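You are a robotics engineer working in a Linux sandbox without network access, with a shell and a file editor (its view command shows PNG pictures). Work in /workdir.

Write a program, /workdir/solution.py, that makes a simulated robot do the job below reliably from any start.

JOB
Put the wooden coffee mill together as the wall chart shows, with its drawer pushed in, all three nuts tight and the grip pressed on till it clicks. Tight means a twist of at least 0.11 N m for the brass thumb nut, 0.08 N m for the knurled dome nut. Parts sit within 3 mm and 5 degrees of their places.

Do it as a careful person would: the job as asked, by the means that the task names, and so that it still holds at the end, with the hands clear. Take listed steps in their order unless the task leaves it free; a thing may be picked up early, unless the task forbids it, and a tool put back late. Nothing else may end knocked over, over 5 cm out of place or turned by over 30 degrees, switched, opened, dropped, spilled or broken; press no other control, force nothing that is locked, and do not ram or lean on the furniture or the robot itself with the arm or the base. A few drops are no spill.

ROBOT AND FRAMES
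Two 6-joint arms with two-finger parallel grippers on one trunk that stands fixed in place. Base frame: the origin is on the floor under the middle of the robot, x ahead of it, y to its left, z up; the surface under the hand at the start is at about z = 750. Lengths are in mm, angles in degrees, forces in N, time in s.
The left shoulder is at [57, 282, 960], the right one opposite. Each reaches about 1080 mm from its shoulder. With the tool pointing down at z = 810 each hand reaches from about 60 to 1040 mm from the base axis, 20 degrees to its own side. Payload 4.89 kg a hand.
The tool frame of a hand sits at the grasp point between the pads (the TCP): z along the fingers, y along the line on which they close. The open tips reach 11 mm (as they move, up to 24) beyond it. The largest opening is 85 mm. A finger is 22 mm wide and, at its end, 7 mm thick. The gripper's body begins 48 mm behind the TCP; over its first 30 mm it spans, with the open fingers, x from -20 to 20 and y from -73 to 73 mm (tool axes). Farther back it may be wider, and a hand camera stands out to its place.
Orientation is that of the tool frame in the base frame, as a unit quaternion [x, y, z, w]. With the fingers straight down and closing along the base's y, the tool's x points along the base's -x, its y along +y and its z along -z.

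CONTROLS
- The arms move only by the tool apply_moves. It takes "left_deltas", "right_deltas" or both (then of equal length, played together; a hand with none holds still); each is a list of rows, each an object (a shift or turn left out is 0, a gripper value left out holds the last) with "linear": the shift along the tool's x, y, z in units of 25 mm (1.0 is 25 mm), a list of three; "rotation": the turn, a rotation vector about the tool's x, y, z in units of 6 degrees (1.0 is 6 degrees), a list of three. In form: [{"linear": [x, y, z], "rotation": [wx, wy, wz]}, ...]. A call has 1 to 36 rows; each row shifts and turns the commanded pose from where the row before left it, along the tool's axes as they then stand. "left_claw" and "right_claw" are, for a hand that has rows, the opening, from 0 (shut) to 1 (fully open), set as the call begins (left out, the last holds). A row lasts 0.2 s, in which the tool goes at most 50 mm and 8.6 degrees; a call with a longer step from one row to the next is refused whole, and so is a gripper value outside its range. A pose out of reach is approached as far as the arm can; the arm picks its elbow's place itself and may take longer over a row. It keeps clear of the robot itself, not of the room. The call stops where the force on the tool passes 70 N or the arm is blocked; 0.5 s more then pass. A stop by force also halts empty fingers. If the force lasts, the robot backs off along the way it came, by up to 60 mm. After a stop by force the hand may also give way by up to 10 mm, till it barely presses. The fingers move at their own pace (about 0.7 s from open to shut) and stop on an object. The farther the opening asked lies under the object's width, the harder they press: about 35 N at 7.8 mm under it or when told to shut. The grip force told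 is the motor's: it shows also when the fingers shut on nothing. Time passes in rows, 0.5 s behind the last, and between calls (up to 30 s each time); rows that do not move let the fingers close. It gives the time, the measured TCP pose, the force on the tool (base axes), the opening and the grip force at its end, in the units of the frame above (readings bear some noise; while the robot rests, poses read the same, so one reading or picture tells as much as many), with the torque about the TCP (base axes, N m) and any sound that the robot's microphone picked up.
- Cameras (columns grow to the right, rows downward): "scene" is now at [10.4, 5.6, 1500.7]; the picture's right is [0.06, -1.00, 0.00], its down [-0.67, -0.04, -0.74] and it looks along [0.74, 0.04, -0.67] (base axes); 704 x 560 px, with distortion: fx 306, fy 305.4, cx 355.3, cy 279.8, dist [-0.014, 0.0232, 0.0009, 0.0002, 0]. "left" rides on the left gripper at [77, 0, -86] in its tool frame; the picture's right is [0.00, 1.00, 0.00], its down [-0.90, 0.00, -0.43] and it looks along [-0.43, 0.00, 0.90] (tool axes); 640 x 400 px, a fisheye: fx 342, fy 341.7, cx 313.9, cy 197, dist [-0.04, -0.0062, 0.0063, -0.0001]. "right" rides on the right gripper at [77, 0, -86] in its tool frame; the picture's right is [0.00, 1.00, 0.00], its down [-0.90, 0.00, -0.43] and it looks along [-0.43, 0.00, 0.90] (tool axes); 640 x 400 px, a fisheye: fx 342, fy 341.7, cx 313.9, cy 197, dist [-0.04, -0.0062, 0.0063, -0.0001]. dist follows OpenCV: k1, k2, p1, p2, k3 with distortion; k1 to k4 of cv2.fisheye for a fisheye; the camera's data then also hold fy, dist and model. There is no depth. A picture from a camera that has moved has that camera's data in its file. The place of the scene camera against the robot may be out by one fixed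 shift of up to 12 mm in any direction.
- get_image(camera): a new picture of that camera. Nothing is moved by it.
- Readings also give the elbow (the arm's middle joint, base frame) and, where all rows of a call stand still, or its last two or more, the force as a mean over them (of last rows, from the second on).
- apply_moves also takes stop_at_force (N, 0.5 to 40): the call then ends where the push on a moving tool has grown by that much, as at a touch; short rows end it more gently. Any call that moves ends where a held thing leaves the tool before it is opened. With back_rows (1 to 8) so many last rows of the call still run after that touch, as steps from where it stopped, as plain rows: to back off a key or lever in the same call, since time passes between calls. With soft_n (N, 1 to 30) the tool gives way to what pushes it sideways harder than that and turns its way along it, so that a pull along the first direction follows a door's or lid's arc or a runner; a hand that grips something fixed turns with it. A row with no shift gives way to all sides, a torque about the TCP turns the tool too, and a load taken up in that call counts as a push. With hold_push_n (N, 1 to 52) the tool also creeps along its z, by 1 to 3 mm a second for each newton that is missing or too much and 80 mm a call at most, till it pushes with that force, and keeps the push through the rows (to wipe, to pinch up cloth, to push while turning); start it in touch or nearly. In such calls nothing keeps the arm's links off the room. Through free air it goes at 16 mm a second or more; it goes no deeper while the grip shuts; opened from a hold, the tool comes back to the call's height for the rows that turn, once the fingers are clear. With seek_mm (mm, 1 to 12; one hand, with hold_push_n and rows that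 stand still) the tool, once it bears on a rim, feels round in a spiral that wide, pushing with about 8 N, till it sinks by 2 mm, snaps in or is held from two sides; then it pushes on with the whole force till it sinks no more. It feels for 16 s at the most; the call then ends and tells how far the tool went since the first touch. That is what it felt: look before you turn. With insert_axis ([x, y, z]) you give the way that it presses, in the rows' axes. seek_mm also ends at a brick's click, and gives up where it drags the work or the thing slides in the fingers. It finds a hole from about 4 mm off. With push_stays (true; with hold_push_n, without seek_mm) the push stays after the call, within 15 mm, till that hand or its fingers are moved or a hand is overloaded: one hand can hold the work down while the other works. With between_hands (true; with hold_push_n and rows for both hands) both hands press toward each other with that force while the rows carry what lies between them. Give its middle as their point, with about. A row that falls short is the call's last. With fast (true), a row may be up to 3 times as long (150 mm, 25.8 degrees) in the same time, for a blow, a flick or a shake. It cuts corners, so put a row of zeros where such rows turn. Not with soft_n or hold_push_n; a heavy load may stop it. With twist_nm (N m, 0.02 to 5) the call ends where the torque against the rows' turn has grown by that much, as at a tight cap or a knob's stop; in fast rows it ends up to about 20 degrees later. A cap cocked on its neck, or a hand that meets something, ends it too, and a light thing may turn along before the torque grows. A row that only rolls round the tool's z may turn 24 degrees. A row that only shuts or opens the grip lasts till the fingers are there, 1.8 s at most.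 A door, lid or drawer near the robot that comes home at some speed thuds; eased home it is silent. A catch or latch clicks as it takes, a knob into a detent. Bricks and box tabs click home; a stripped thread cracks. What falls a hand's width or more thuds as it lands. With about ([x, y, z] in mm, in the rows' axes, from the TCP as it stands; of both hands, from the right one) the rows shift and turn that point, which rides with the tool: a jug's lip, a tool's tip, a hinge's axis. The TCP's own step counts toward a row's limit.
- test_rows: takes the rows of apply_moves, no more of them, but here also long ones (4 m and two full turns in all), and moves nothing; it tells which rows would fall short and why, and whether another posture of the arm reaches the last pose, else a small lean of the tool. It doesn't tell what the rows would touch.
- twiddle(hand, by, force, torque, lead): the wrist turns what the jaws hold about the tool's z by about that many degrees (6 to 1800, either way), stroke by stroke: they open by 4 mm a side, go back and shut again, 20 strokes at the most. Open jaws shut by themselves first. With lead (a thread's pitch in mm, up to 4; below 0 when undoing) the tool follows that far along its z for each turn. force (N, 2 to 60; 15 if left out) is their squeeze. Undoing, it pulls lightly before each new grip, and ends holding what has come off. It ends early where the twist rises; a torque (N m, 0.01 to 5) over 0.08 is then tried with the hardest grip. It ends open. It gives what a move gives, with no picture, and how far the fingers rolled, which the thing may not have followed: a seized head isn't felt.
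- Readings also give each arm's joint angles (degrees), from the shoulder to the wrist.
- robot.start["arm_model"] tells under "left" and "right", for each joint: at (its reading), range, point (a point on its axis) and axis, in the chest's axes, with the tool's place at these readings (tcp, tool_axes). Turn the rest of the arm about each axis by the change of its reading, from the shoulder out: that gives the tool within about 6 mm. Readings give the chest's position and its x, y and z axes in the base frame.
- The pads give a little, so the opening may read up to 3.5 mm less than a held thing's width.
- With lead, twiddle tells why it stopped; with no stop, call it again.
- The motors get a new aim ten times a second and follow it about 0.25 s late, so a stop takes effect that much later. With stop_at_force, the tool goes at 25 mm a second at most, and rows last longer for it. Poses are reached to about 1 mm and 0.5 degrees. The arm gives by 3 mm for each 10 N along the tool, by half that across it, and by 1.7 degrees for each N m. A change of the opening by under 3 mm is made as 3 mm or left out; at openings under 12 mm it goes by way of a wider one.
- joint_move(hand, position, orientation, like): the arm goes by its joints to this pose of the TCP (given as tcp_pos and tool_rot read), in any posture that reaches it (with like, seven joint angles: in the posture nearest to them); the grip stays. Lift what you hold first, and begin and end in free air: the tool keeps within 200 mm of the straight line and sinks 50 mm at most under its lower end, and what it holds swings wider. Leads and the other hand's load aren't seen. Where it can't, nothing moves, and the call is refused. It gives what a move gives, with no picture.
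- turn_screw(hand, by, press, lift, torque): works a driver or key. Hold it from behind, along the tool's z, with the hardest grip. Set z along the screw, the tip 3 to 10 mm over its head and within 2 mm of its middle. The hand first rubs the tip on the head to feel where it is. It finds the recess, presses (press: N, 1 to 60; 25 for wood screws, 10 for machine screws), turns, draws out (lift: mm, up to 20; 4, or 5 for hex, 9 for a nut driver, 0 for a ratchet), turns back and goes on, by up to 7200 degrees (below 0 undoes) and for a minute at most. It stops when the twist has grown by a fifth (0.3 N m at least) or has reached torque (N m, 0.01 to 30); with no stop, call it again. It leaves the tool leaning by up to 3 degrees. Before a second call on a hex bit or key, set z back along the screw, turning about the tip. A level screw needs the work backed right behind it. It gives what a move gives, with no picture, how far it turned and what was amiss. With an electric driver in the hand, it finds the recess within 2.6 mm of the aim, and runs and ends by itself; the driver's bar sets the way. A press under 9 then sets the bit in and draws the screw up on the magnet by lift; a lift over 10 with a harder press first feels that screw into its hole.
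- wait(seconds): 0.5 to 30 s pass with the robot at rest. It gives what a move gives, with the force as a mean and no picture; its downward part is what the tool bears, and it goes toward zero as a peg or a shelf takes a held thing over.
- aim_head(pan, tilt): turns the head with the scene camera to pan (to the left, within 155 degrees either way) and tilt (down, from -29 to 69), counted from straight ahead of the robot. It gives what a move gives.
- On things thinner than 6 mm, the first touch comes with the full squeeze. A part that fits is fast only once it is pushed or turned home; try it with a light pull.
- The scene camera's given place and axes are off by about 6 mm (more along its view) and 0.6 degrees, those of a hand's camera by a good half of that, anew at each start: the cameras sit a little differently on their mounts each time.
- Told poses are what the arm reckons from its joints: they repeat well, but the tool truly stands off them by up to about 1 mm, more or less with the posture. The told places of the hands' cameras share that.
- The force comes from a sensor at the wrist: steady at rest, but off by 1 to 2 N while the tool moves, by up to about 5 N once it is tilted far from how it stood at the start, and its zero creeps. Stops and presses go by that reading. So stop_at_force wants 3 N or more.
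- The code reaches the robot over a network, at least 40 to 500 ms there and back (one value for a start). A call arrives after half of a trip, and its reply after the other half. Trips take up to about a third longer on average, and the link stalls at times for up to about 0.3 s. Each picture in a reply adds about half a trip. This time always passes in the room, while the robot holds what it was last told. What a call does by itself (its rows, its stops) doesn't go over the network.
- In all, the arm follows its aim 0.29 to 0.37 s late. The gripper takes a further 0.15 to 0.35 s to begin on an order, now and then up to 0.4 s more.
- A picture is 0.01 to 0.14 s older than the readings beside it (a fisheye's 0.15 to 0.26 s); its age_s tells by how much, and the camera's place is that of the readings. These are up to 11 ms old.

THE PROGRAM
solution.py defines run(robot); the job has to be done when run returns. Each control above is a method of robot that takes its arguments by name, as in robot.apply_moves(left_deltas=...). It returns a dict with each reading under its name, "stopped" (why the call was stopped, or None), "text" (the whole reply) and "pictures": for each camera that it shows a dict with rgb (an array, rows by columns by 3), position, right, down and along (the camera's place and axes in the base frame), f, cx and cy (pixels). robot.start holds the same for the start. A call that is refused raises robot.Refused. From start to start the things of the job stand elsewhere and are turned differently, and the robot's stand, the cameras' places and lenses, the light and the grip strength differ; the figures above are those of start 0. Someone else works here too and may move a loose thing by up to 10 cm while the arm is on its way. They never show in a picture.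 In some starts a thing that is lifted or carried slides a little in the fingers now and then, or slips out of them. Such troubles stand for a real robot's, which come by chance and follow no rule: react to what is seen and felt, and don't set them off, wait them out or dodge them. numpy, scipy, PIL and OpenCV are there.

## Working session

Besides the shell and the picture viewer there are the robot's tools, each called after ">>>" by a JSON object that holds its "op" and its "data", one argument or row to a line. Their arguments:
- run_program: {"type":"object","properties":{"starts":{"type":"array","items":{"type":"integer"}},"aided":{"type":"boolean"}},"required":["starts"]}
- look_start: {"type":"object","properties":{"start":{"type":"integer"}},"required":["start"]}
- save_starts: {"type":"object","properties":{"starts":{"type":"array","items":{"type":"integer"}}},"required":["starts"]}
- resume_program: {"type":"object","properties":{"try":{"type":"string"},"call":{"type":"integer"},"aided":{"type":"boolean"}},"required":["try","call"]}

Start 0 reads:
t: 0.0
left_tcp_pos: [570.7, 274.4, 1084.1]
left_tool_rot: [0.0, 1.0, 0.0, 0.0]
left_force: [0.0, 0.0, 0.0]
left_ft_torque: [0.0, 0.0, 0.0]
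left_finger_gap: 85.1
left_gripper_force: 0.0
left_joint angles: [1.3, 3.5, 0.0, 95.0, 98.5, 90.0, 1.3]
left_elbow: [86.2, 412.2, 1384.0]
right_tcp_pos: [563.5, -200.9, 1084.7]
right_tool_rot: [0.0, 1.0, 0.0, 0.0]
right_force: [0.0, 0.0, 0.0]
right_ft_torque: [0.0, 0.0, 0.0]
right_finger_gap: 85.1
right_gripper_force: 0.1
right_joint angles: [9.4, 6.0, 0.0, 92.2, 98.2, 90.0, 9.4]
right_elbow: [102.9, -406.0, 1382.9]
chest position: [0.0, -0.1, 960.0]
chest axes: [[1.0, -0.0002, 0.0], [0.0002, 1.0, 0.0], [0.0, 0.0, 1.0]]
head pan, tilt: [3.3, 42.4]
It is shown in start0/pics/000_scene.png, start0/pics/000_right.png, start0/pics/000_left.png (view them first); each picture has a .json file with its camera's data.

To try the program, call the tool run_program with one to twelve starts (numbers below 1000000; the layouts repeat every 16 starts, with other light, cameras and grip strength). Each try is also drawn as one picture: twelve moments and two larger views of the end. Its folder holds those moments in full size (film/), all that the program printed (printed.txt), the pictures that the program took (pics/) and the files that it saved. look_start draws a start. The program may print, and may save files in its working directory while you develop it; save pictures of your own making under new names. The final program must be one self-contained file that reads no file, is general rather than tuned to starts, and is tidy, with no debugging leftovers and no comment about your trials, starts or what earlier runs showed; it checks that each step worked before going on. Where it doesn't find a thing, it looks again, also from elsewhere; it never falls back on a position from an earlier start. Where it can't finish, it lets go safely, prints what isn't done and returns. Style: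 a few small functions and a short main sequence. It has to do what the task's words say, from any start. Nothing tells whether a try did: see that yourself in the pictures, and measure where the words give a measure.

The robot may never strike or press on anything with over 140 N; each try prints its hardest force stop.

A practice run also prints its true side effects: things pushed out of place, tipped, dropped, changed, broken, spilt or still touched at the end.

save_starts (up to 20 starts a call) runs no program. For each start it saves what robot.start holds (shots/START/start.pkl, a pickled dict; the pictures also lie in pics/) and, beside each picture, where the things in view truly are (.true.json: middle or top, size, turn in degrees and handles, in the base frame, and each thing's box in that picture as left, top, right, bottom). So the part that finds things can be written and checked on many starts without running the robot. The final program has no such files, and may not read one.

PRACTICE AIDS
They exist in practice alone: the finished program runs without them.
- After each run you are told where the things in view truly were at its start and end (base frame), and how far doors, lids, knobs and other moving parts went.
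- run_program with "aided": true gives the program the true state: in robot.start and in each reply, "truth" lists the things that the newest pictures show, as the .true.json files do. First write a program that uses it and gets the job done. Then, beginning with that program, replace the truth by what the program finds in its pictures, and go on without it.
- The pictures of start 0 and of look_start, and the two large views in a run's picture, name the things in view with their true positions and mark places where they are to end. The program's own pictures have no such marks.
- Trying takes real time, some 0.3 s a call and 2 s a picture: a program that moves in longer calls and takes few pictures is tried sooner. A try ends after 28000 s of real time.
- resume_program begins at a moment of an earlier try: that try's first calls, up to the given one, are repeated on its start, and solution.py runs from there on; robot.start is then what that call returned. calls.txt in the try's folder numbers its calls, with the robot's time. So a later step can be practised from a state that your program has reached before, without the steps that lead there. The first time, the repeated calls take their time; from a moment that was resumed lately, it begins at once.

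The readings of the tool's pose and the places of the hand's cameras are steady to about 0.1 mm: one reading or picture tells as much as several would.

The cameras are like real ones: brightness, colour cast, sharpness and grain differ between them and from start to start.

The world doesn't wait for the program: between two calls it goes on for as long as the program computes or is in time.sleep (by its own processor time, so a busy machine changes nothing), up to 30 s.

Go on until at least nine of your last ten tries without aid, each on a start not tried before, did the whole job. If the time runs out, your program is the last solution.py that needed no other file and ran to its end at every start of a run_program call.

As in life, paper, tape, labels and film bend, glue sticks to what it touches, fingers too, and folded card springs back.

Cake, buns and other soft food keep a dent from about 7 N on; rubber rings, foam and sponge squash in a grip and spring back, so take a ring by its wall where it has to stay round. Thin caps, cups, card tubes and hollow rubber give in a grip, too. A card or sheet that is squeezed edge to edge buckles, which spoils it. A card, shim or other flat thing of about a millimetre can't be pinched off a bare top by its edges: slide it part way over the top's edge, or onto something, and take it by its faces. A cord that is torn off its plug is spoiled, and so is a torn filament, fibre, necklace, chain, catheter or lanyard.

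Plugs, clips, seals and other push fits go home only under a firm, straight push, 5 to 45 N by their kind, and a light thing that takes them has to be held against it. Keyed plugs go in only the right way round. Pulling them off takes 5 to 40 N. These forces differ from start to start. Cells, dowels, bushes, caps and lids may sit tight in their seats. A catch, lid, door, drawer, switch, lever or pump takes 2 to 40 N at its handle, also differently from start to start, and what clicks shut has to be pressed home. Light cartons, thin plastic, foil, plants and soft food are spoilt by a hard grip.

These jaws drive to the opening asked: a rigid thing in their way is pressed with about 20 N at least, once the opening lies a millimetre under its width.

```bash
cd /workdir; ls -laR . | head -50; cat start0/pics/*.json; nproc; free -g; python3 -c "import cv2, numpy, scipy; print(cv2.__version__, numpy.__version__, scipy.__version__)"; pip list 2>/dev/null
```

```text
.:
total 16
drwxr-xr-x  4 agent agent 4096 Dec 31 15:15 .
drwxr-xr-x 22 root  root  4096 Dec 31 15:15 ..
drwxr-xr-x  2 agent agent 4096 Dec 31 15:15 pics
drwxr-xr-x  3 agent agent 4096 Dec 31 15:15 start0

./pics:
total 8
drwxr-xr-x 2 agent agent 4096 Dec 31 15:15 .
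drwxr-xr-x 4 agent agent 4096 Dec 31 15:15 ..

./start0:
total 12
drwxr-xr-x 3 agent agent 4096 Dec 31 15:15 .
drwxr-xr-x 4 agent agent 4096 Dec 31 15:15 ..
drwxr-xr-x 2 agent agent 4096 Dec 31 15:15 pics

./start0/pics:
total 1220
drwxr-xr-x 2 agent agent   4096 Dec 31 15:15 .
drwxr-xr-x 3 agent agent   4096 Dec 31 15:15 ..
-rw-r--r-- 1 agent agent    267 Jan  1  1970 000_left.json
-rw-r--r-- 1 agent agent 391621 Jan  1  1970 000_left.png
-rw-r--r-- 1 agent agent    268 Jan  1  1970 000_right.json
-rw-r--r-- 1 agent agent 328679 Jan  1  1970 000_right.png
-rw-r--r-- 1 agent agent    269 Jan  1  1970 000_scene.json
-rw-r--r-- 1 agent agent 501505 Jan  1  1970 000_scene.png
{"position": [493.9, 273.9, 1170.7], "right": [-0.0007, 1.0, 0.0003], "down": [0.902, 0.0005, 0.4318], "along": [0.4318, 0.0005, -0.902], "f": 342.0, "cx": 313.9, "cy": 197.0, "fy": 341.7, "dist": [-0.04, -0.0062, 0.0063, -0.0001], "model": "fisheye", "age_s": 0.186}{"position": [485.2, -201.3, 1171.3], "right": [0.0001, 1.0, 0.0007], "down": [0.902, -0.0005, 0.4317], "along": [0.4317, 0.0006, -0.902], "f": 342.0, "cx": 313.9, "cy": 197.0, "fy": 341.7, "dist": [-0.04, -0.0062, 0.0063, -0.0001], "model": "fisheye", "age_s": 0.174}{"position": [10.4, 5.6, 1500.7], "right": [0.058, -0.9983, 0.0], "down": [-0.6735, -0.0391, -0.7382], "along": [0.7369, 0.0428, -0.6746], "f": 306.0, "cx": 355.3, "cy": 279.8, "fy": 305.4, "dist": [-0.014, 0.0232, 0.0009, 0.0002, 0], "model": "radial", "age_s": 0.093}2
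               total        used        free      shared  buff/cache   available
Mem:               3           0           3           0           0           3
Swap:              0           0           0
4.12.0 2.3.5 1.16.1
```

View /workdir/start0/pics/000_scene.png

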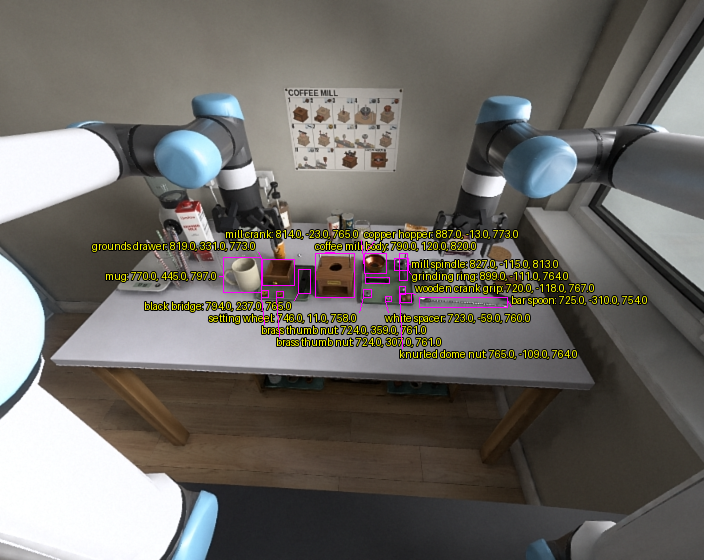

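View /workdir/start0/pics/000_right.png

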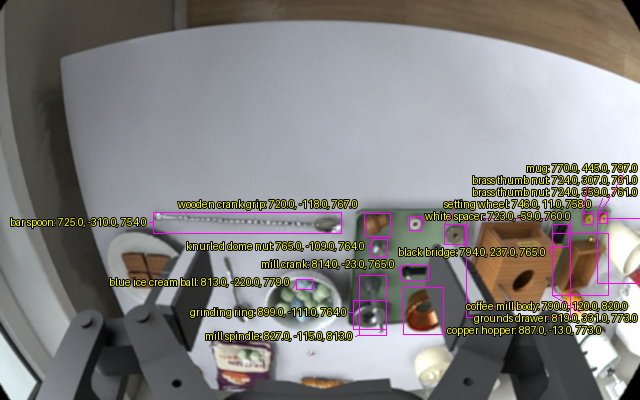

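View /workdir/start0/pics/000_left.png

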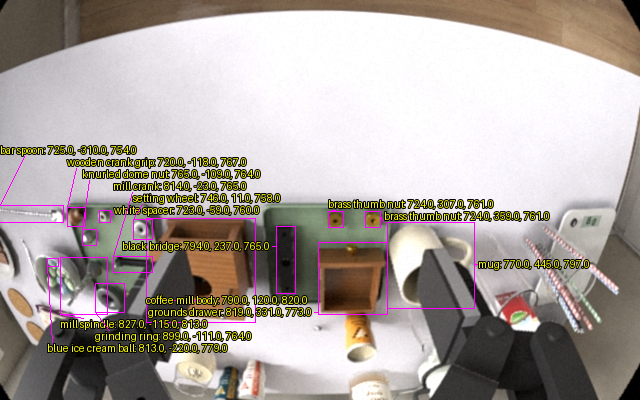

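>>> {"op": "save_starts", "data": {
  "starts": [0,1,2,3,4,5,6,7,8,9,10,11,12,13,14,15]
}}

```text
shots/0: start.pkl, pics/000_scene.true.json, pics/000_right.true.json, pics/000_left.true.json
shots/1: start.pkl, pics/000_scene.true.json, pics/000_right.true.json, pics/000_left.true.json
shots/2: start.pkl, pics/000_scene.true.json, pics/000_right.true.json, pics/000_left.true.json
shots/3: start.pkl, pics/000_scene.true.json, pics/000_right.true.json, pics/000_left.true.json
shots/4: start.pkl, pics/000_scene.true.json, pics/000_right.true.json, pics/000_left.true.json
shots/5: start.pkl, pics/000_scene.true.json, pics/000_right.true.json, pics/000_left.true.json
shots/6: start.pkl, pics/000_scene.true.json, pics/000_right.true.json, pics/000_left.true.json
shots/7: start.pkl, pics/000_scene.true.json, pics/000_right.true.json, pics/000_left.true.json
shots/8: start.pkl, pics/000_scene.true.json, pics/000_right.true.json, pics/000_left.true.json
shots/9: start.pkl, pics/000_scene.true.json, pics/000_right.true.json, pics/000_left.true.json
shots/10: start.pkl, pics/000_scene.true.json, pics/000_right.true.json, pics/000_left.true.json
shots/11: start.pkl, pics/000_scene.true.json, pics/000_right.true.json, pics/000_left.true.json
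shots/12: start.pkl, pics/000_scene.true.json, pics/000_right.true.json, pics/000_left.true.json
shots/13: start.pkl, pics/000_scene.true.json, pics/000_right.true.json, pics/000_left.true.json
shots/14: start.pkl, pics/000_scene.true.json, pics/000_right.true.json, pics/000_left.true.json
shots/15: start.pkl, pics/000_scene.true.json, pics/000_right.true.json, pics/000_left.true.json
```

>>> {"op": "look_start", "data": {
  "start": 1
}}

```text
t: 0.0
left_tcp_pos: [546.7, 123.4, 1110.8]
left_tool_rot: [0.0, 1.0, -0.001, 0.0]
left_force: [0.0, 0.0, 0.0]
left_ft_torque: [0.0, 0.0, 0.0]
left_finger_gap: 85.1
left_gripper_force: 0.0
left_joint angles: [17.7, 8.5, 0.0, 85.5, 94.1, 89.9, 17.7]
left_elbow: [118.0, 393.8, 1380.0]
right_tcp_pos: [539.9, -372.6, 1099.2]
right_tool_rot: [0.001, 1.0, -0.002, 0.0]
right_force: [0.0, 0.0, 0.0]
right_ft_torque: [0.0, 0.0, 0.0]
right_finger_gap: 85.1
right_gripper_force: 0.0
right_joint angles: [-10.4, -3.6, 0.0, 99.8, 96.3, 90.2, -10.4]
right_elbow: [35.0, -407.9, 1384.1]
chest position: [-0.2, 0.1, 960.1]
chest axes: [[1.0, -0.0002, 0.0], [0.0002, 1.0, 0.0], [0.0, 0.0, 1.0]]
head pan, tilt: [0.7, 45.1]
pictures: runs/002_start1/pics/000_scene.png, runs/002_start1/pics/000_right.png, runs/002_start1/pics/000_left.png
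```

```bash
cd /workdir; cat shots/0/pics/000_scene.true.json; echo; ls shots/0 shots/0/pics; python3 -c "
import pickle
d=pickle.load(open('shots/0/start.pkl','rb'))
for k,v in d.items():
    if k=='pictures':
        for c,p in v.items(): print(c,{a:(b if a!='rgb' else b.shape) for a,b in p.items()})
    else: print(k,repr(v))
"
```

```text
{"time_s": 0.0, "things": [{"name": "coffee mill body", "centre": [790.0, 120.0, 820.0], "size": [124.0, 124.0, 141.0], "yaw": -90.0, "tilt": 0, "foot_top_z": [750.0, 891.0], "box": [315, 253, 354, 297]}, {"name": "grounds drawer", "centre": [819.0, 331.0, 773.0], "size": [94.0, 121.0, 39.0], "yaw": -90.0, "tilt": 0, "foot_top_z": [754.0, 793.0], "box": [262, 259, 294, 285]}, {"name": "black bridge", "centre": [794.0, 237.0, 765.0], "size": [120.0, 22.0, 8.0], "yaw": 0.0, "tilt": 0, "foot_top_z": [761.0, 769.0], "box": [298, 269, 310, 293]}, {"name": "mill spindle", "centre": [827.0, -115.0, 813.0], "size": [32.0, 32.0, 119.0], "yaw": -90.0, "tilt": 0, "foot_top_z": [754.0, 873.0], "box": [399, 253, 407, 280]}, {"name": "grinding ring", "centre": [899.0, -111.0, 764.0], "size": [54.0, 54.0, 21.0], "yaw": -90.0, "tilt": 0, "foot_top_z": [754.0, 775.0], "box": [394, 258, 408, 270]}, {"name": "copper hopper", "centre": [887.0, -13.0, 773.0], "size": [80.0, 80.0, 38.0], "yaw": -90.0, "tilt": 0, "foot_top_z": [754.0, 792.0], "box": [364, 253, 386, 273]}, {"name": "white spacer", "centre": [723.0, -59.0, 760.0], "size": [16.0, 16.0, 12.0], "yaw": -153.0, "tilt": 0, "foot_top_z": [754.0, 766.0], "box": [385, 296, 391, 301]}, {"name": "setting wheel", "centre": [746.0, 11.0, 758.0], "size": [30.0, 30.0, 9.0], "yaw": 59.0, "tilt": 0, "foot_top_z": [754.0, 763.0], "box": [363, 289, 371, 297]}, {"name": "mill crank", "centre": [814.0, -23.0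, 765.0], "size": [87.0, 20.0, 23.0], "yaw": -90.0, "tilt": 0, "foot_top_z": [754.0, 777.0], "box": [365, 277, 389, 283]}, {"name": "brass thumb nut", "centre": [724.0, 359.0, 761.0], "size": [21.0, 21.0, 14.0], "yaw": -90.0, "tilt": 0, "foot_top_z": [754.0, 768.0], "box": [261, 290, 268, 297]}, {"name": "brass thumb nut", "centre": [724.0, 307.0, 761.0], "size": [21.0, 21.0, 14.0], "yaw": -90.0, "tilt": 0, "foot_top_z": [754.0, 768.0], "box": [276, 291, 283, 297]}, {"name": "knurled dome nut", "centre": [765.0, -109.0, 764.0], "size": [22.0, 22.0, 20.0], "yaw": -90.0, "tilt": 0, "foot_top_z": [754.0, 774.0], "box": [399, 286, 405, 294]}, {"name": "wooden crank grip", "centre": [720.0, -118.0, 767.0], "size": [27.0, 27.0, 33.0], "yaw": -62.0, "tilt": 91, "foot_top_z": [754.0, 781.0], "box": [400, 293, 411, 302]}, {"name": "bar spoon", "centre": [725.0, -310.0, 754.0], "size": [290.0, 24.0, 7.0], "yaw": 88.0, "tilt": 0, "foot_top_z": [750.0, 757.0], "handles": [[723.0, -354.0, 753.0]], "box": [419, 297, 507, 307]}, {"name": "mug", "centre": [770.0, 445.0, 797.0], "size": [116.0, 78.0, 95.0], "yaw": 110.0, "tilt": 0, "foot_top_z": [750.0, 845.0], "handles": [[752.0, 495.0, 805.0]], "box": [223, 257, 261, 292]}, {"name": "blue ice cream ball", "centre": [813.0, -220.0, 779.0], "size": [24.0, 24.0, 24.0], "yaw": -10.0, "tilt": 1, "foot_top_z": [767.0, 791.0]}]}
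shots/0:
pics
start.pkl

shots/0/pics:
000_left.json
000_left.png
000_left.true.json
000_right.json
000_right.png
000_right.true.json
000_scene.json
000_scene.png
000_scene.true.json
stopped None
text 't: 0.0\nleft_tcp_pos: [570.7, 274.4, 1084.1]\nleft_tool_rot: [0.0, 1.0, 0.0, 0.0]\nleft_force: [0.0, 0.0, 0.0]\nleft_ft_torque: [0.0, 0.0, 0.0]\nleft_finger_gap: 85.1\nleft_gripper_force: 0.0\nleft_joint angles: [1.3, 3.5, 0.0, 95.0, 98.5, 90.0, 1.3]\nleft_elbow: [86.2, 412.2, 1384.0]\nright_tcp_pos: [563.5, -200.9, 1084.7]\nright_tool_rot: [0.0, 1.0, 0.0, 0.0]\nright_force: [0.0, 0.0, 0.0]\nright_ft_torque: [0.0, 0.0, 0.0]\nright_finger_gap: 85.1\nright_gripper_force: 0.1\nright_joint angles: [9.4, 6.0, 0.0, 92.2, 98.2, 90.0, 9.4]\nright_elbow: [102.9, -406.0, 1382.9]\nchest position: [0.0, -0.1, 960.0]\nchest axes: [[1.0, -0.0002, 0.0], [0.0002, 1.0, 0.0], [0.0, 0.0, 1.0]]\nhead pan, tilt: [3.3, 42.4]'
t 0.0
left_tcp_pos [570.7, 274.4, 1084.1]
left_tool_rot [0.0, 1.0, 0.0, 0.0]
left_force [0.0, 0.0, 0.0]
left_ft_torque [0.0, 0.0, 0.0]
left_finger_gap 85.1
left_gripper_force 0.0
left_joint angles [1.3, 3.5, 0.0, 95.0, 98.5, 90.0, 1.3]
left_elbow [86.2, 412.2, 1384.0]
right_tcp_pos [563.5, -200.9, 1084.7]
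right_tool_rot [0.0, 1.0, 0.0, 0.0]
right_force [0.0, 0.0, 0.0]
right_ft_torque [0.0, 0.0, 0.0]
right_finger_gap 85.1
right_gripper_force 0.1
right_joint angles [9.4, 6.0, 0.0, 92.2, 98.2, 90.0, 9.4]
right_elbow [102.9, -406.0, 1382.9]
chest position [0.0, -0.1, 960.0]
chest axes [[1.0, -0.0002, 0.0], [0.0002, 1.0, 0.0], [0.0, 0.0, 1.0]]
head pan, tilt [3.3, 42.4]
scene {'position': array([  10.4,    5.6, 1500.7]), 'right': array([ 0.058 , -0.9983,  0.    ]), 'down': array([-0.6735, -0.0391, -0.7382]), 'along': array([ 0.7369,  0.0428, -0.6746]), 'f': 306.0, 'cx': 355.3, 'cy': 279.8, 'fy': 305.4, 'dist': array([-0.014 ,  0.0232,  0.0009,  0.0002,  0.    ]), 'model': 'radial', 'age_s': 0.093, 'rgb': (560, 704, 3)}
right {'position': array([ 485.2, -201.3, 1171.3]), 'right': array([1.e-04, 1.e+00, 7.e-04]), 'down': array([ 9.020e-01, -5.000e-04,  4.317e-01]), 'along': array([ 4.317e-01,  6.000e-04, -9.020e-01]), 'f': 342.0, 'cx': 313.9, 'cy': 197.0, 'fy': 341.7, 'dist': array([-0.04  , -0.0062,  0.0063, -0.0001]), 'model': 'fisheye', 'age_s': 0.174, 'rgb': (400, 640, 3)}
left {'position': array([ 493.9,  273.9, 1170.7]), 'right': array([-7.e-04,  1.e+00,  3.e-04]), 'down': array([9.020e-01, 5.000e-04, 4.318e-01]), 'along': array([ 4.318e-01,  5.000e-04, -9.020e-01]), 'f': 342.0, 'cx': 313.9, 'cy': 197.0, 'fy': 341.7, 'dist': array([-0.04  , -0.0062,  0.0063, -0.0001]), 'model': 'fisheye', 'age_s': 0.186, 'rgb': (400, 640, 3)}
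arm_model {'left': {'at': [1.29, 3.49, 0.0, 95.04, 98.54, 89.96, 1.28], 'range': [[-170.0, 170.0], [-95.0, 112.0], [0.0, 0.0], [2.0, 164.0], [-66.0, 273.0], [-170.0, 170.0], [-175.0, 175.0]], 'point': [[60.0, 420.0, 0.0], [56.9, 282.0, 0.0], [56.9, 282.0, 0.0], [85.7, 412.4, 424.2], [473.3, 403.7, 366.1], [470.4, 276.7, 366.1], [570.4, 274.4, 266.1]], 'axis': [[0.0, 0.0, -1.0], [0.0225, 0.9997, 0.0], [0.0, 0.0, 0.0], [0.0225, 0.9997, 0.0], [-0.0225, -0.9997, 0.0], [0.9997, -0.0225, 0.0003], [-0.0003, 0.0007, 1.0]], 'slides': [False, False, False, False, False, False, False], 'tcp': [570.5, 274.3, 124.1], 'tool_axes': [[-1.0, 0.0, -0.0003], [0.0, 1.0, -0.0007], [0.0003, -0.0007, -1.0]]}, 'right': {'at': [9.42, 6.02, 0.0, 92.18, 98.21, 90.0, 9.45], 'range': [[-170.0, 170.0], [-95.0, 112.0], [0.0, 0.0], [2.0, 164.0], [-66.0, 273.0], [-170.0, 170.0], [-175.0, 175.0]], 'point': [[60.0, -420.0, 0.0], [37.4, -283.9, 0.0], [37.4, -283.9, 0.0], [102.8, -405.8, 422.7], [485.6, -342.3, 366.8], [464.8, -217.0, 366.8], [563.5, -200.7, 266.8]], 'axis': [[0.0, 0.0, 1.0], [-0.1636, 0.9865, 0.0], [0.0, 0.0, 0.0], [-0.1636, 0.9865, 0.0], [0.1636, -0.9865, 0.0], [-0.9865, -0.1636, -0.0003], [0.0003, 0.0, -1.0]], 'slides': [False, False, False, False, False, False, False], 'tcp': [563.5, -200.7, 124.7], 'tool_axes': [[-1.0, 0.0005, -0.0003], [0.0005, 1.0, 0.0], [0.0003, 0.0, -1.0]]}}
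```

View /workdir/runs/002_start1/pics/000_scene.png

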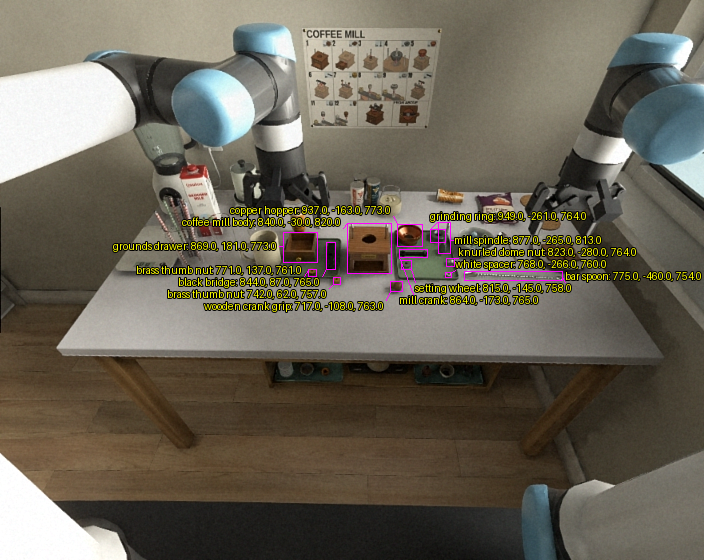

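```bash
cd /workdir; cat > lay.py <<'E'
import json,pickle
for s in range(16):
    d=pickle.load(open(f'shots/{s}/start.pkl','rb'))
    T={}
    for c in ['scene','left','right']:
        for t in json.load(open(f'shots/{s}/pics/000_{c}.true.json'))['things']:
            T[(t['name'],tuple(t['centre']))]=t
    b=[t for t in T.values() if t['name']=='coffee mill body'][0]
    print('START',s,'body',b['centre'],b['yaw'],b['size'],d['left_tcp_pos'],d['right_tcp_pos'],d['head pan, tilt'],d['pictures']['scene']['f'],d['pictures']['left']['f'])
    for t in T.values():
        if t is b: continue
        print('   %-20s'%t['name'],[t['centre'][0]-b['centre'][0],t['centre'][1]-b['centre'][1]],t['foot_top_z'],t['size'],t['yaw'],t['tilt'])
E
python3 lay.py
```

```text
START 0 body [790.0, 120.0, 820.0] -90.0 [124.0, 124.0, 141.0] [570.7, 274.4, 1084.1] [563.5, -200.9, 1084.7] [3.3, 42.4] 306.0 342.0
   grounds drawer       [29.0, 211.0] [754.0, 793.0] [94.0, 121.0, 39.0] -90.0 0
   black bridge         [4.0, 117.0] [761.0, 769.0] [120.0, 22.0, 8.0] 0.0 0
   mill spindle         [37.0, -235.0] [754.0, 873.0] [32.0, 32.0, 119.0] -90.0 0
   grinding ring        [109.0, -231.0] [754.0, 775.0] [54.0, 54.0, 21.0] -90.0 0
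   copper hopper        [97.0, -133.0] [754.0, 792.0] [80.0, 80.0, 38.0] -90.0 0
   white spacer         [-67.0, -179.0] [754.0, 766.0] [16.0, 16.0, 12.0] -153.0 0
   setting wheel        [-44.0, -109.0] [754.0, 763.0] [30.0, 30.0, 9.0] 59.0 0
   mill crank           [24.0, -143.0] [754.0, 777.0] [87.0, 20.0, 23.0] -90.0 0
   brass thumb nut      [-66.0, 239.0] [754.0, 768.0] [21.0, 21.0, 14.0] -90.0 0
   brass thumb nut      [-66.0, 187.0] [754.0, 768.0] [21.0, 21.0, 14.0] -90.0 0
   knurled dome nut     [-25.0, -229.0] [754.0, 774.0] [22.0, 22.0, 20.0] -90.0 0
   wooden crank grip    [-70.0, -238.0] [754.0, 781.0] [27.0, 27.0, 33.0] -62.0 91
   bar spoon            [-65.0, -430.0] [750.0, 757.0] [290.0, 24.0, 7.0] 88.0 0
   mug                  [-20.0, 325.0] [750.0, 845.0] [116.0, 78.0, 95.0] 110.0 0
   blue ice cream ball  [23.0, -340.0] [767.0, 791.0] [24.0, 24.0, 24.0] -10.0 1
START 1 body [840.0, -30.0, 820.0] -90.0 [124.0, 124.0, 141.0] [546.7, 123.4, 1110.8] [539.9, -372.6, 1099.2] [0.7, 45.1] 361.8 342.0
   grounds drawer       [29.0, 211.0] [754.0, 793.0] [94.0, 121.0, 39.0] -90.0 0
   black bridge         [4.0, 117.0] [761.0, 769.0] [120.0, 22.0, 8.0] 0.0 0
   mill spindle         [37.0, -235.0] [754.0, 873.0] [32.0, 32.0, 119.0] -90.0 0
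   grinding ring        [109.0, -231.0] [754.0, 775.0] [54.0, 54.0, 21.0] -90.0 0
   copper hopper        [97.0, -133.0] [754.0, 792.0] [80.0, 80.0, 38.0] -90.0 0
   white spacer         [-72.0, -236.0] [754.0, 766.0] [16.0, 16.0, 12.0] -77.0 0
   setting wheel        [-25.0, -115.0] [754.0, 763.0] [30.0, 30.0, 9.0] -90.0 0
   mill crank           [24.0, -143.0] [754.0, 777.0] [87.0, 20.0, 23.0] -90.0 0
   brass thumb nut      [-69.0, 167.0] [754.0, 768.0] [21.0, 21.0, 14.0] -21.0 0
   brass thumb nut      [-98.0, 92.0] [750.0, 764.0] [21.0, 21.0, 14.0] -92.0 0
   knurled dome nut     [-17.0, -250.0] [754.0, 774.0] [22.0, 22.0, 20.0] -77.0 0
   wooden crank grip    [-123.0, -78.0] [750.0, 777.0] [27.0, 27.0, 33.0] -104.0 91
   bar spoon            [-65.0, -430.0] [750.0, 757.0] [290.0, 24.0, 7.0] 88.0 0
START 2 body [790.0, 70.0, 820.0] -90.0 [124.0, 124.0, 141.0] [623.1, 215.4, 1057.1] [627.6, -262.6, 1129.9] [7.1, 43.3] 286.9 342.0
   grounds drawer       [29.0, 211.0] [754.0, 793.0] [94.0, 121.0, 39.0] -90.0 0
   black bridge         [4.0, 117.0] [761.0, 769.0] [120.0, 22.0, 8.0] 0.0 0
   mill spindle         [37.0, -235.0] [754.0, 873.0] [32.0, 32.0, 119.0] -90.0 0
   grinding ring        [109.0, -231.0] [754.0, 775.0] [54.0, 54.0, 21.0] -90.0 0
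   copper hopper        [97.0, -133.0] [754.0, 792.0] [80.0, 80.0, 38.0] -90.0 0
   white spacer         [-24.0, -240.0] [754.0, 766.0] [16.0, 16.0, 12.0] -60.0 0
   setting wheel        [-26.0, -153.0] [754.0, 763.0] [30.0, 30.0, 9.0] -96.0 0
   mill crank           [24.0, -143.0] [754.0, 777.0] [87.0, 20.0, 23.0] -90.0 0
   brass thumb nut      [-66.0, 239.0] [754.0, 768.0] [21.0, 21.0, 14.0] -90.0 0
   brass thumb nut      [-66.0, 187.0] [754.0, 768.0] [21.0, 21.0, 14.0] -90.0 0
   knurled dome nut     [-72.0, -122.0] [754.0, 774.0] [22.0, 22.0, 20.0] -149.0 0
   wooden crank grip    [-65.0, -243.0] [745.0, 788.0] [27.0, 27.0, 33.0] 77.0 73
   mug                  [-20.0, 325.0] [750.0, 845.0] [116.0, 78.0, 95.0] 110.0 0
   left mill tray       [4.0, 177.0] [750.0, 762.0] [180.0, 180.0, 12.0] -90.0 0
   bar spoon            [-65.0, -430.0] [750.0, 757.0] [290.0, 24.0, 7.0] 88.0 0
START 3 body [790.0, 70.0, 820.0] -90.0 [124.0, 124.0, 141.0] [508.4, 236.3, 1097.6] [653.7, -256.1, 1034.9] [2.0, 43.2] 261.7 342.0
   grounds drawer       [29.0, 211.0] [754.0, 793.0] [94.0, 121.0, 39.0] -90.0 0
   black bridge         [4.0, 117.0] [761.0, 769.0] [120.0, 22.0, 8.0] 0.0 0
   mill spindle         [37.0, -235.0] [754.0, 873.0] [32.0, 32.0, 119.0] -90.0 0
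   grinding ring        [109.0, -231.0] [754.0, 775.0] [54.0, 54.0, 21.0] -90.0 0
   copper hopper        [97.0, -133.0] [754.0, 792.0] [80.0, 80.0, 38.0] -90.0 0
   white spacer         [-19.0, -169.0] [754.0, 766.0] [16.0, 16.0, 12.0] -90.0 0
   setting wheel        [-25.0, -115.0] [754.0, 763.0] [30.0, 30.0, 9.0] -90.0 0
   mill crank           [24.0, -143.0] [754.0, 777.0] [87.0, 20.0, 23.0] -90.0 0
   brass thumb nut      [-66.0, 239.0] [754.0, 768.0] [21.0, 21.0, 14.0] -90.0 0
   brass thumb nut      [-59.0, 163.0] [754.0, 768.0] [21.0, 21.0, 14.0] 140.0 0
   knurled dome nut     [-25.0, -229.0] [754.0, 774.0] [22.0, 22.0, 20.0] -90.0 0
   wooden crank grip    [-116.0, -32.0] [750.0, 777.0] [27.0, 27.0, 33.0] 68.0 91
   bar spoon            [-65.0, -430.0] [750.0, 757.0] [290.0, 24.0, 7.0] 88.0 0
   blue ice cream ball  [23.0, -340.0] [767.0, 791.0] [24.0, 24.0, 24.0] -10.0 1
   green ice cream ball [41.0, -309.0] [767.0, 791.0] [24.0, 24.0, 24.0] -50.0 1
START 4 body [790.0, -30.0, 820.0] -90.0 [124.0, 124.0, 141.0] [540.3, 148.9, 1114.7] [563.2, -346.2, 1067.3] [-0.6, 41.7] 263.8 342.0
   grounds drawer       [29.0, 211.0] [754.0, 793.0] [94.0, 121.0, 39.0] -90.0 0
   black bridge         [4.0, 117.0] [761.0, 769.0] [120.0, 22.0, 8.0] 0.0 0
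   mill spindle         [37.0, -235.0] [754.0, 873.0] [32.0, 32.0, 119.0] -90.0 0
   grinding ring        [109.0, -231.0] [754.0, 775.0] [54.0, 54.0, 21.0] -90.0 0
   copper hopper        [97.0, -133.0] [754.0, 792.0] [80.0, 80.0, 38.0] -90.0 0
   white spacer         [-23.0, -199.0] [754.0, 766.0] [16.0, 16.0, 12.0] -138.0 0
   setting wheel        [-25.0, -115.0] [754.0, 763.0] [30.0, 30.0, 9.0] -90.0 0
   mill crank           [24.0, -143.0] [754.0, 777.0] [87.0, 20.0, 23.0] -90.0 0
   brass thumb nut      [-66.0, 239.0] [754.0, 768.0] [21.0, 21.0, 14.0] -90.0 0
   brass thumb nut      [-66.0, 187.0] [754.0, 768.0] [21.0, 21.0, 14.0] -90.0 0
   knurled dome nut     [-20.0, -238.0] [754.0, 774.0] [22.0, 22.0, 20.0] -147.0 0
   wooden crank grip    [-64.0, -197.0] [754.0, 787.0] [27.0, 27.0, 33.0] -90.0 0
   bar spoon            [-65.0, -430.0] [750.0, 757.0] [290.0, 24.0, 7.0] 88.0 0
   blue ice cream ball  [23.0, -340.0] [767.0, 791.0] [24.0, 24.0, 24.0] -10.0 1
   green ice cream ball [41.0, -309.0] [767.0, 791.0] [24.0, 24.0, 24.0] -50.0 1
START 5 body [790.0, -30.0, 820.0] -90.0 [124.0, 124.0, 141.0] [538.4, 155.1, 1060.0] [651.9, -369.7, 1110.5] [-5.6, 37.7] 278.1 342.0
   grounds drawer       [29.0, 211.0] [754.0, 793.0] [94.0, 121.0, 39.0] -90.0 0
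   black bridge         [4.0, 117.0] [761.0, 769.0] [120.0, 22.0, 8.0] 0.0 0
   mill spindle         [37.0, -235.0] [754.0, 873.0] [32.0, 32.0, 119.0] -90.0 0
   grinding ring        [109.0, -231.0] [754.0, 775.0] [54.0, 54.0, 21.0] -90.0 0
   copper hopper        [97.0, -133.0] [754.0, 792.0] [80.0, 80.0, 38.0] -90.0 0
   white spacer         [-5.0, -234.0] [754.0, 766.0] [16.0, 16.0, 12.0] 47.0 0
   setting wheel        [-25.0, -115.0] [754.0, 763.0] [30.0, 30.0, 9.0] -90.0 0
   mill crank           [24.0, -143.0] [754.0, 777.0] [87.0, 20.0, 23.0] -90.0 0
   brass thumb nut      [-66.0, 239.0] [754.0, 768.0] [21.0, 21.0, 14.0] -90.0 0
   brass thumb nut      [-64.0, 177.0] [754.0, 768.0] [21.0, 21.0, 14.0] 83.0 0
   knurled dome nut     [-69.0, -141.0] [754.0, 774.0] [22.0, 22.0, 20.0] 131.0 0
   wooden crank grip    [-132.0, -203.0] [750.0, 777.0] [27.0, 27.0, 33.0] -179.0 91
   blue ice cream ball  [23.0, -340.0] [767.0, 791.0] [24.0, 24.0, 24.0] -10.0 1
   bar spoon            [-65.0, -430.0] [750.0, 757.0] [290.0, 24.0, 7.0] 88.0 0
   green ice cream ball [41.0, -309.0] [767.0, 791.0] [24.0, 24.0, 24.0] -50.0 1
START 6 body [790.0, -80.0, 820.0] -90.0 [124.0, 124.0, 141.0] [540.0, 151.3, 1072.5] [652.5, -429.5, 1042.1] [-4.7, 42.1] 364.2 342.0
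   grounds drawer       [29.0, 211.0] [754.0, 793.0] [94.0, 121.0, 39.0] -90.0 0
   black bridge         [4.0, 117.0] [761.0, 769.0] [120.0, 22.0, 8.0] 0.0 0
   mill spindle         [39.0, -226.0] [754.0, 873.0] [32.0, 32.0, 119.0] -91.0 0
   grinding ring        [111.0, -223.0] [754.0, 775.0] [54.0, 54.0, 21.0] -91.0 0
   copper hopper        [100.0, -125.0] [754.0, 792.0] [80.0, 80.0, 38.0] -91.0 0
   white spacer         [-96.0, -110.0] [750.0, 762.0] [16.0, 16.0, 12.0] 92.0 0
   setting wheel        [-19.0, -173.0] [754.0, 763.0] [30.0, 30.0, 9.0] -157.0 0
   mill crank           [27.0, -133.0] [754.0, 777.0] [87.0, 20.0, 23.0] -91.0 0
   brass thumb nut      [-66.0, 239.0] [754.0, 768.0] [21.0, 21.0, 14.0] -90.0 0
   brass thumb nut      [-66.0, 187.0] [754.0, 768.0] [21.0, 21.0, 14.0] -90.0 0
   knurled dome nut     [-23.0, -220.0] [754.0, 774.0] [22.0, 22.0, 20.0] -91.0 0
   wooden crank grip    [-63.0, -184.0] [754.0, 781.0] [27.0, 27.0, 33.0] 116.0 91
   bar spoon            [-65.0, -430.0] [750.0, 757.0] [290.0, 24.0, 7.0] 88.0 0
   blue ice cream ball  [23.0, -340.0] [767.0, 791.0] [24.0, 24.0, 24.0] -10.0 1
   green ice cream ball [41.0, -308.0] [767.0, 791.0] [24.0, 24.0, 24.0] -50.0 1
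START 7 body [787.0, -30.0, 820.0] -91.0 [124.0, 124.0, 141.0] [538.5, 155.0, 1052.8] [616.7, -382.0, 1127.3] [-1.9, 44.4] 369.7 342.0
   grounds drawer       [32.0, 211.0] [754.0, 793.0] [94.0, 121.0, 39.0] -90.0 0
   black bridge         [7.0, 117.0] [761.0, 769.0] [120.0, 22.0, 8.0] 0.0 0
   mill spindle         [52.0, -234.0] [754.0, 873.0] [32.0, 32.0, 119.0] -90.0 0
   grinding ring        [124.0, -231.0] [754.0, 775.0] [54.0, 54.0, 21.0] -90.0 0
   copper hopper        [112.0, -133.0] [754.0, 792.0] [80.0, 80.0, 38.0] -90.0 0
   white spacer         [5.0, -241.0] [754.0, 766.0] [16.0, 16.0, 12.0] 75.0 0
   setting wheel        [-52.0, -128.0] [754.0, 763.0] [30.0, 30.0, 9.0] 9.0 0
   mill crank           [39.0, -142.0] [754.0, 777.0] [87.0, 20.0, 23.0] -90.0 0
   brass thumb nut      [-63.0, 239.0] [754.0, 768.0] [21.0, 21.0, 14.0] -90.0 0
   brass thumb nut      [-65.0, 155.0] [754.0, 768.0] [21.0, 21.0, 14.0] -86.0 0
   knurled dome nut     [-32.0, -242.0] [754.0, 774.0] [22.0, 22.0, 20.0] -6.0 0
   wooden crank grip    [-49.0, -178.0] [754.0, 781.0] [27.0, 27.0, 33.0] -61.0 91
   mug                  [-17.0, 325.0] [750.0, 845.0] [116.0, 78.0, 95.0] 110.0 0
   bar spoon            [-62.0, -430.0] [750.0, 757.0] [290.0, 24.0, 7.0] 88.0 0
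   left mill tray       [7.0, 177.0] [750.0, 762.0] [180.0, 180.0, 12.0] -90.0 0
START 8 body [854.0, 16.0, 820.0] -85.0 [124.0, 124.0, 141.0] [665.2, 183.9, 1030.1] [569.7, -235.6, 1066.6] [4.2, 41.4] 308.3 342.0
   grounds drawer       [15.0, 215.0] [754.0, 793.0] [94.0, 121.0, 39.0] -90.0 0
   black bridge         [-10.0, 121.0] [761.0, 769.0] [120.0, 22.0, 8.0] 0.0 0
   mill spindle         [23.0, -231.0] [754.0, 873.0] [32.0, 32.0, 119.0] -90.0 0
   grinding ring        [95.0, -227.0] [754.0, 775.0] [54.0, 54.0, 21.0] -90.0 0
   copper hopper        [83.0, -129.0] [754.0, 792.0] [80.0, 80.0, 38.0] -90.0 0
   white spacer         [-33.0, -165.0] [754.0, 766.0] [16.0, 16.0, 12.0] -90.0 0
   setting wheel        [-39.0, -111.0] [754.0, 763.0] [30.0, 30.0, 9.0] -90.0 0
   mill crank           [10.0, -139.0] [754.0, 777.0] [87.0, 20.0, 23.0] -90.0 0
   brass thumb nut      [-80.0, 243.0] [754.0, 768.0] [21.0, 21.0, 14.0] -90.0 0
   brass thumb nut      [-112.0, 116.0] [750.0, 764.0] [21.0, 21.0, 14.0] 61.0 0
   knurled dome nut     [-39.0, -225.0] [754.0, 774.0] [22.0, 22.0, 20.0] -90.0 0
   wooden crank grip    [-77.0, -208.0] [754.0, 781.0] [27.0, 27.0, 33.0] 108.0 91
   mug                  [-34.0, 329.0] [750.0, 845.0] [116.0, 78.0, 95.0] 110.0 0
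   left mill tray       [-10.0, 181.0] [750.0, 762.0] [180.0, 180.0, 12.0] -90.0 0
   opened yoghurt bottle [111.0, 234.0] [750.0, 847.0] [46.0, 46.0, 97.0] 80.0 0
START 9 body [740.0, 120.0, 820.0] -90.0 [124.0, 124.0, 141.0] [511.5, 228.7, 1081.7] [549.4, -107.3, 1056.4] [4.1, 35.2] 317.4 342.0
   grounds drawer       [19.0, 208.0] [754.0, 793.0] [94.0, 121.0, 39.0] -91.0 0
   black bridge         [-7.0, 115.0] [761.0, 769.0] [120.0, 22.0, 8.0] -1.0 0
   mill spindle         [37.0, -235.0] [754.0, 873.0] [32.0, 32.0, 119.0] -90.0 0
   grinding ring        [109.0, -231.0] [754.0, 775.0] [54.0, 54.0, 21.0] -90.0 0
   copper hopper        [97.0, -133.0] [754.0, 792.0] [80.0, 80.0, 38.0] -90.0 0
   white spacer         [-19.0, -169.0] [754.0, 766.0] [16.0, 16.0, 12.0] -90.0 0
   setting wheel        [-25.0, -115.0] [754.0, 763.0] [30.0, 30.0, 9.0] -90.0 0
   mill crank           [24.0, -143.0] [754.0, 777.0] [87.0, 20.0, 23.0] -90.0 0
   brass thumb nut      [-75.0, 238.0] [754.0, 768.0] [21.0, 21.0, 14.0] -91.0 0
   brass thumb nut      [-76.0, 186.0] [754.0, 768.0] [21.0, 21.0, 14.0] -91.0 0
   knurled dome nut     [-25.0, -229.0] [754.0, 774.0] [22.0, 22.0, 20.0] -90.0 0
   wooden crank grip    [-153.0, -88.0] [750.0, 777.0] [27.0, 27.0, 33.0] 164.0 91
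   blue ice cream ball  [23.0, -340.0] [767.0, 791.0] [24.0, 24.0, 24.0] -10.0 1
   green ice cream ball [41.0, -308.0] [767.0, 791.0] [24.0, 24.0, 24.0] -50.0 1
   bar spoon            [-65.0, -430.0] [750.0, 757.0] [290.0, 24.0, 7.0] 88.0 0
START 10 body [740.0, 120.0, 820.0] -90.0 [124.0, 124.0, 141.0] [539.7, 284.1, 1097.0] [526.1, -193.1, 1110.0] [12.0, 46.7] 270.0 342.0
   grounds drawer       [29.0, 211.0] [754.0, 793.0] [94.0, 121.0, 39.0] -90.0 0
   black bridge         [4.0, 117.0] [761.0, 769.0] [120.0, 22.0, 8.0] 0.0 0
   mill spindle         [37.0, -235.0] [754.0, 873.0] [32.0, 32.0, 119.0] -90.0 0
   grinding ring        [109.0, -231.0] [754.0, 775.0] [54.0, 54.0, 21.0] -90.0 0
   copper hopper        [97.0, -133.0] [754.0, 792.0] [80.0, 80.0, 38.0] -90.0 0
   white spacer         [-37.0, -144.0] [754.0, 766.0] [16.0, 16.0, 12.0] 154.0 0
   setting wheel        [-27.0, -106.0] [754.0, 763.0] [30.0, 30.0, 9.0] 11.0 0
   mill crank           [24.0, -143.0] [754.0, 777.0] [87.0, 20.0, 23.0] -90.0 0
   brass thumb nut      [-66.0, 239.0] [754.0, 768.0] [21.0, 21.0, 14.0] -90.0 0
   brass thumb nut      [-69.0, 163.0] [754.0, 768.0] [21.0, 21.0, 14.0] -48.0 0
   knurled dome nut     [-12.0, -217.0] [754.0, 774.0] [22.0, 22.0, 20.0] -2.0 0
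   wooden crank grip    [-114.0, -216.0] [750.0, 777.0] [27.0, 27.0, 33.0] 82.0 91
   mug                  [-20.0, 325.0] [750.0, 845.0] [116.0, 78.0, 95.0] 110.0 0
   bar spoon            [-65.0, -430.0] [750.0, 757.0] [290.0, 24.0, 7.0] 88.0 0
   left mill tray       [4.0, 177.0] [750.0, 762.0] [180.0, 180.0, 12.0] -90.0 0
START 11 body [690.0, 20.0, 820.0] -90.0 [124.0, 124.0, 141.0] [622.6, 237.8, 1044.1] [521.6, -204.9, 1077.0] [-2.6, 46.8] 327.3 342.0
   grounds drawer       [26.0, 207.0] [754.0, 793.0] [94.0, 121.0, 39.0] -92.0 0
   black bridge         [-1.0, 114.0] [761.0, 769.0] [120.0, 22.0, 8.0] -2.0 0
   mill spindle         [37.0, -235.0] [754.0, 873.0] [32.0, 32.0, 119.0] -90.0 0
   grinding ring        [109.0, -231.0] [754.0, 775.0] [54.0, 54.0, 21.0] -90.0 0
   copper hopper        [97.0, -133.0] [754.0, 792.0] [80.0, 80.0, 38.0] -90.0 0
   white spacer         [-60.0, -241.0] [754.0, 766.0] [16.0, 16.0, 12.0] -60.0 0
   setting wheel        [-35.0, -111.0] [754.0, 763.0] [30.0, 30.0, 9.0] 100.0 0
   mill crank           [24.0, -143.0] [754.0, 777.0] [87.0, 20.0, 23.0] -90.0 0
   brass thumb nut      [-67.0, 238.0] [754.0, 768.0] [21.0, 21.0, 14.0] -92.0 0
   brass thumb nut      [-69.0, 186.0] [754.0, 768.0] [21.0, 21.0, 14.0] -92.0 0
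   knurled dome nut     [-38.0, -175.0] [754.0, 774.0] [22.0, 22.0, 20.0] -135.0 0
   wooden crank grip    [-143.0, -105.0] [750.0, 777.0] [27.0, 27.0, 33.0] -107.0 91
   mug                  [-20.0, 325.0] [750.0, 845.0] [116.0, 78.0, 95.0] 110.0 0
   left mill tray       [1.0, 174.0] [750.0, 762.0] [180.0, 180.0, 12.0] -92.0 0
   opened yoghurt bottle [125.0, 230.0] [750.0, 847.0] [46.0, 46.0, 97.0] 80.0 0
START 12 body [845.0, 75.0, 820.0] -92.0 [124.0, 124.0, 141.0] [614.9, 273.7, 1109.9] [580.7, -246.9, 1078.4] [-6.4, 38.7] 354.9 342.0
   grounds drawer       [24.0, 206.0] [754.0, 793.0] [94.0, 121.0, 39.0] -90.0 0
   black bridge         [-1.0, 112.0] [761.0, 769.0] [120.0, 22.0, 8.0] 0.0 0
   mill spindle         [32.0, -240.0] [754.0, 873.0] [32.0, 32.0, 119.0] -90.0 0
   grinding ring        [104.0, -236.0] [754.0, 775.0] [54.0, 54.0, 21.0] -90.0 0
   copper hopper        [92.0, -138.0] [754.0, 792.0] [80.0, 80.0, 38.0] -90.0 0
   white spacer         [-78.0, -260.0] [754.0, 766.0] [16.0, 16.0, 12.0] 63.0 0
   setting wheel        [-25.0, -149.0] [754.0, 763.0] [30.0, 30.0, 9.0] 81.0 0
   mill crank           [19.0, -148.0] [754.0, 777.0] [87.0, 20.0, 23.0] -90.0 0
   brass thumb nut      [-71.0, 234.0] [754.0, 768.0] [21.0, 21.0, 14.0] -90.0 0
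   brass thumb nut      [-71.0, 182.0] [754.0, 768.0] [21.0, 21.0, 14.0] -90.0 0
   knurled dome nut     [-30.0, -234.0] [754.0, 774.0] [22.0, 22.0, 20.0] -90.0 0
   wooden crank grip    [-135.0, -77.0] [750.0, 777.0] [27.0, 27.0, 33.0] -140.0 91
   bar spoon            [-70.0, -435.0] [750.0, 757.0] [290.0, 24.0, 7.0] 88.0 0
   mug                  [-25.0, 320.0] [750.0, 845.0] [116.0, 78.0, 95.0] 110.0 0
   blue ice cream ball  [18.0, -345.0] [767.0, 791.0] [24.0, 24.0, 24.0] -10.0 1
START 13 body [790.0, 70.0, 820.0] -90.0 [124.0, 124.0, 141.0] [585.3, 299.2, 1131.6] [534.2, -171.4, 1043.6] [2.3, 38.6] 351.4 342.0
   grounds drawer       [29.0, 211.0] [754.0, 793.0] [94.0, 121.0, 39.0] -90.0 0
   black bridge         [4.0, 117.0] [761.0, 769.0] [120.0, 22.0, 8.0] 0.0 0
   mill spindle         [37.0, -235.0] [754.0, 873.0] [32.0, 32.0, 119.0] -90.0 0
   grinding ring        [109.0, -231.0] [754.0, 775.0] [54.0, 54.0, 21.0] -90.0 0
   copper hopper        [97.0, -133.0] [754.0, 792.0] [80.0, 80.0, 38.0] -90.0 0
   white spacer         [-75.0, -109.0] [754.0, 766.0] [16.0, 16.0, 12.0] -113.0 0
   setting wheel        [-25.0, -115.0] [754.0, 763.0] [30.0, 30.0, 9.0] -90.0 0
   mill crank           [24.0, -143.0] [754.0, 777.0] [87.0, 20.0, 23.0] -90.0 0
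   brass thumb nut      [-66.0, 239.0] [754.0, 768.0] [21.0, 21.0, 14.0] -90.0 0
   brass thumb nut      [-66.0, 187.0] [754.0, 768.0] [21.0, 21.0, 14.0] -90.0 0
   knurled dome nut     [-25.0, -229.0] [754.0, 774.0] [22.0, 22.0, 20.0] -90.0 0
   wooden crank grip    [-58.0, -182.0] [754.0, 781.0] [27.0, 27.0, 33.0] -29.0 91
   bar spoon            [-65.0, -430.0] [750.0, 757.0] [290.0, 24.0, 7.0] 88.0 0
   blue ice cream ball  [23.0, -340.0] [767.0, 791.0] [24.0, 24.0, 24.0] -10.0 1
   mug                  [-20.0, 325.0] [750.0, 845.0] [116.0, 78.0, 95.0] 110.0 0
START 14 body [790.0, -37.0, 820.0] -91.0 [124.0, 124.0, 141.0] [538.6, 155.0, 1098.8] [537.4, -307.8, 1113.3] [-8.6, 35.9] 281.4 342.0
   grounds drawer       [29.0, 218.0] [754.0, 793.0] [94.0, 121.0, 39.0] -90.0 0
   black bridge         [4.0, 124.0] [761.0, 769.0] [120.0, 22.0, 8.0] 0.0 0
   mill spindle         [37.0, -228.0] [754.0, 873.0] [32.0, 32.0, 119.0] -90.0 0
   grinding ring        [109.0, -224.0] [754.0, 775.0] [54.0, 54.0, 21.0] -90.0 0
   copper hopper        [97.0, -126.0] [754.0, 792.0] [80.0, 80.0, 38.0] -90.0 0
   white spacer         [-68.0, -131.0] [754.0, 766.0] [16.0, 16.0, 12.0] -101.0 0
   setting wheel        [-25.0, -108.0] [754.0, 763.0] [30.0, 30.0, 9.0] -90.0 0
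   mill crank           [24.0, -136.0] [754.0, 777.0] [87.0, 20.0, 23.0] -90.0 0
   brass thumb nut      [-66.0, 246.0] [754.0, 768.0] [21.0, 21.0, 14.0] -90.0 0
   brass thumb nut      [-66.0, 194.0] [754.0, 768.0] [21.0, 21.0, 14.0] -90.0 0
   knurled dome nut     [-46.0, -238.0] [754.0, 774.0] [22.0, 22.0, 20.0] -120.0 0
   wooden crank grip    [-55.0, -176.0] [754.0, 781.0] [27.0, 27.0, 33.0] -17.0 91
   mug                  [-20.0, 332.0] [750.0, 845.0] [116.0, 78.0, 95.0] 110.0 0
   bar spoon            [-65.0, -423.0] [750.0, 757.0] [290.0, 24.0, 7.0] 88.0 0
   left mill tray       [4.0, 184.0] [750.0, 762.0] [180.0, 180.0, 12.0] -90.0 0
START 15 body [842.0, -72.0, 820.0] -92.0 [124.0, 124.0, 141.0] [564.3, 184.7, 1041.4] [570.2, -336.3, 1080.7] [-9.9, 42.4] 313.3 342.0
   grounds drawer       [27.0, 203.0] [754.0, 793.0] [94.0, 121.0, 39.0] -90.0 0
   black bridge         [2.0, 109.0] [761.0, 769.0] [120.0, 22.0, 8.0] 0.0 0
   mill spindle         [35.0, -243.0] [754.0, 873.0] [32.0, 32.0, 119.0] -90.0 0
   grinding ring        [107.0, -239.0] [754.0, 775.0] [54.0, 54.0, 21.0] -90.0 0
   copper hopper        [95.0, -141.0] [754.0, 792.0] [80.0, 80.0, 38.0] -90.0 0
   white spacer         [-68.0, -150.0] [754.0, 766.0] [16.0, 16.0, 12.0] -42.0 0
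   setting wheel        [-27.0, -123.0] [754.0, 763.0] [30.0, 30.0, 9.0] -90.0 0
   mill crank           [22.0, -151.0] [754.0, 777.0] [87.0, 20.0, 23.0] -90.0 0
   brass thumb nut      [-68.0, 231.0] [754.0, 768.0] [21.0, 21.0, 14.0] -90.0 0
   brass thumb nut      [-68.0, 179.0] [754.0, 768.0] [21.0, 21.0, 14.0] -90.0 0
   knurled dome nut     [-17.0, -216.0] [754.0, 774.0] [22.0, 22.0, 20.0] 79.0 0
   wooden crank grip    [-63.0, -256.0] [754.0, 781.0] [27.0, 27.0, 33.0] 41.0 91
   mug                  [-22.0, 317.0] [750.0, 845.0] [116.0, 78.0, 95.0] 110.0 0
   tall glass           [-2.0, 422.0] [750.0, 900.0] [64.0, 62.0, 150.0] -90.0 0
   paper straw          [-19.0, 503.0] [760.0, 957.0] [197.0, 6.0, 6.0] -84.0 84
```

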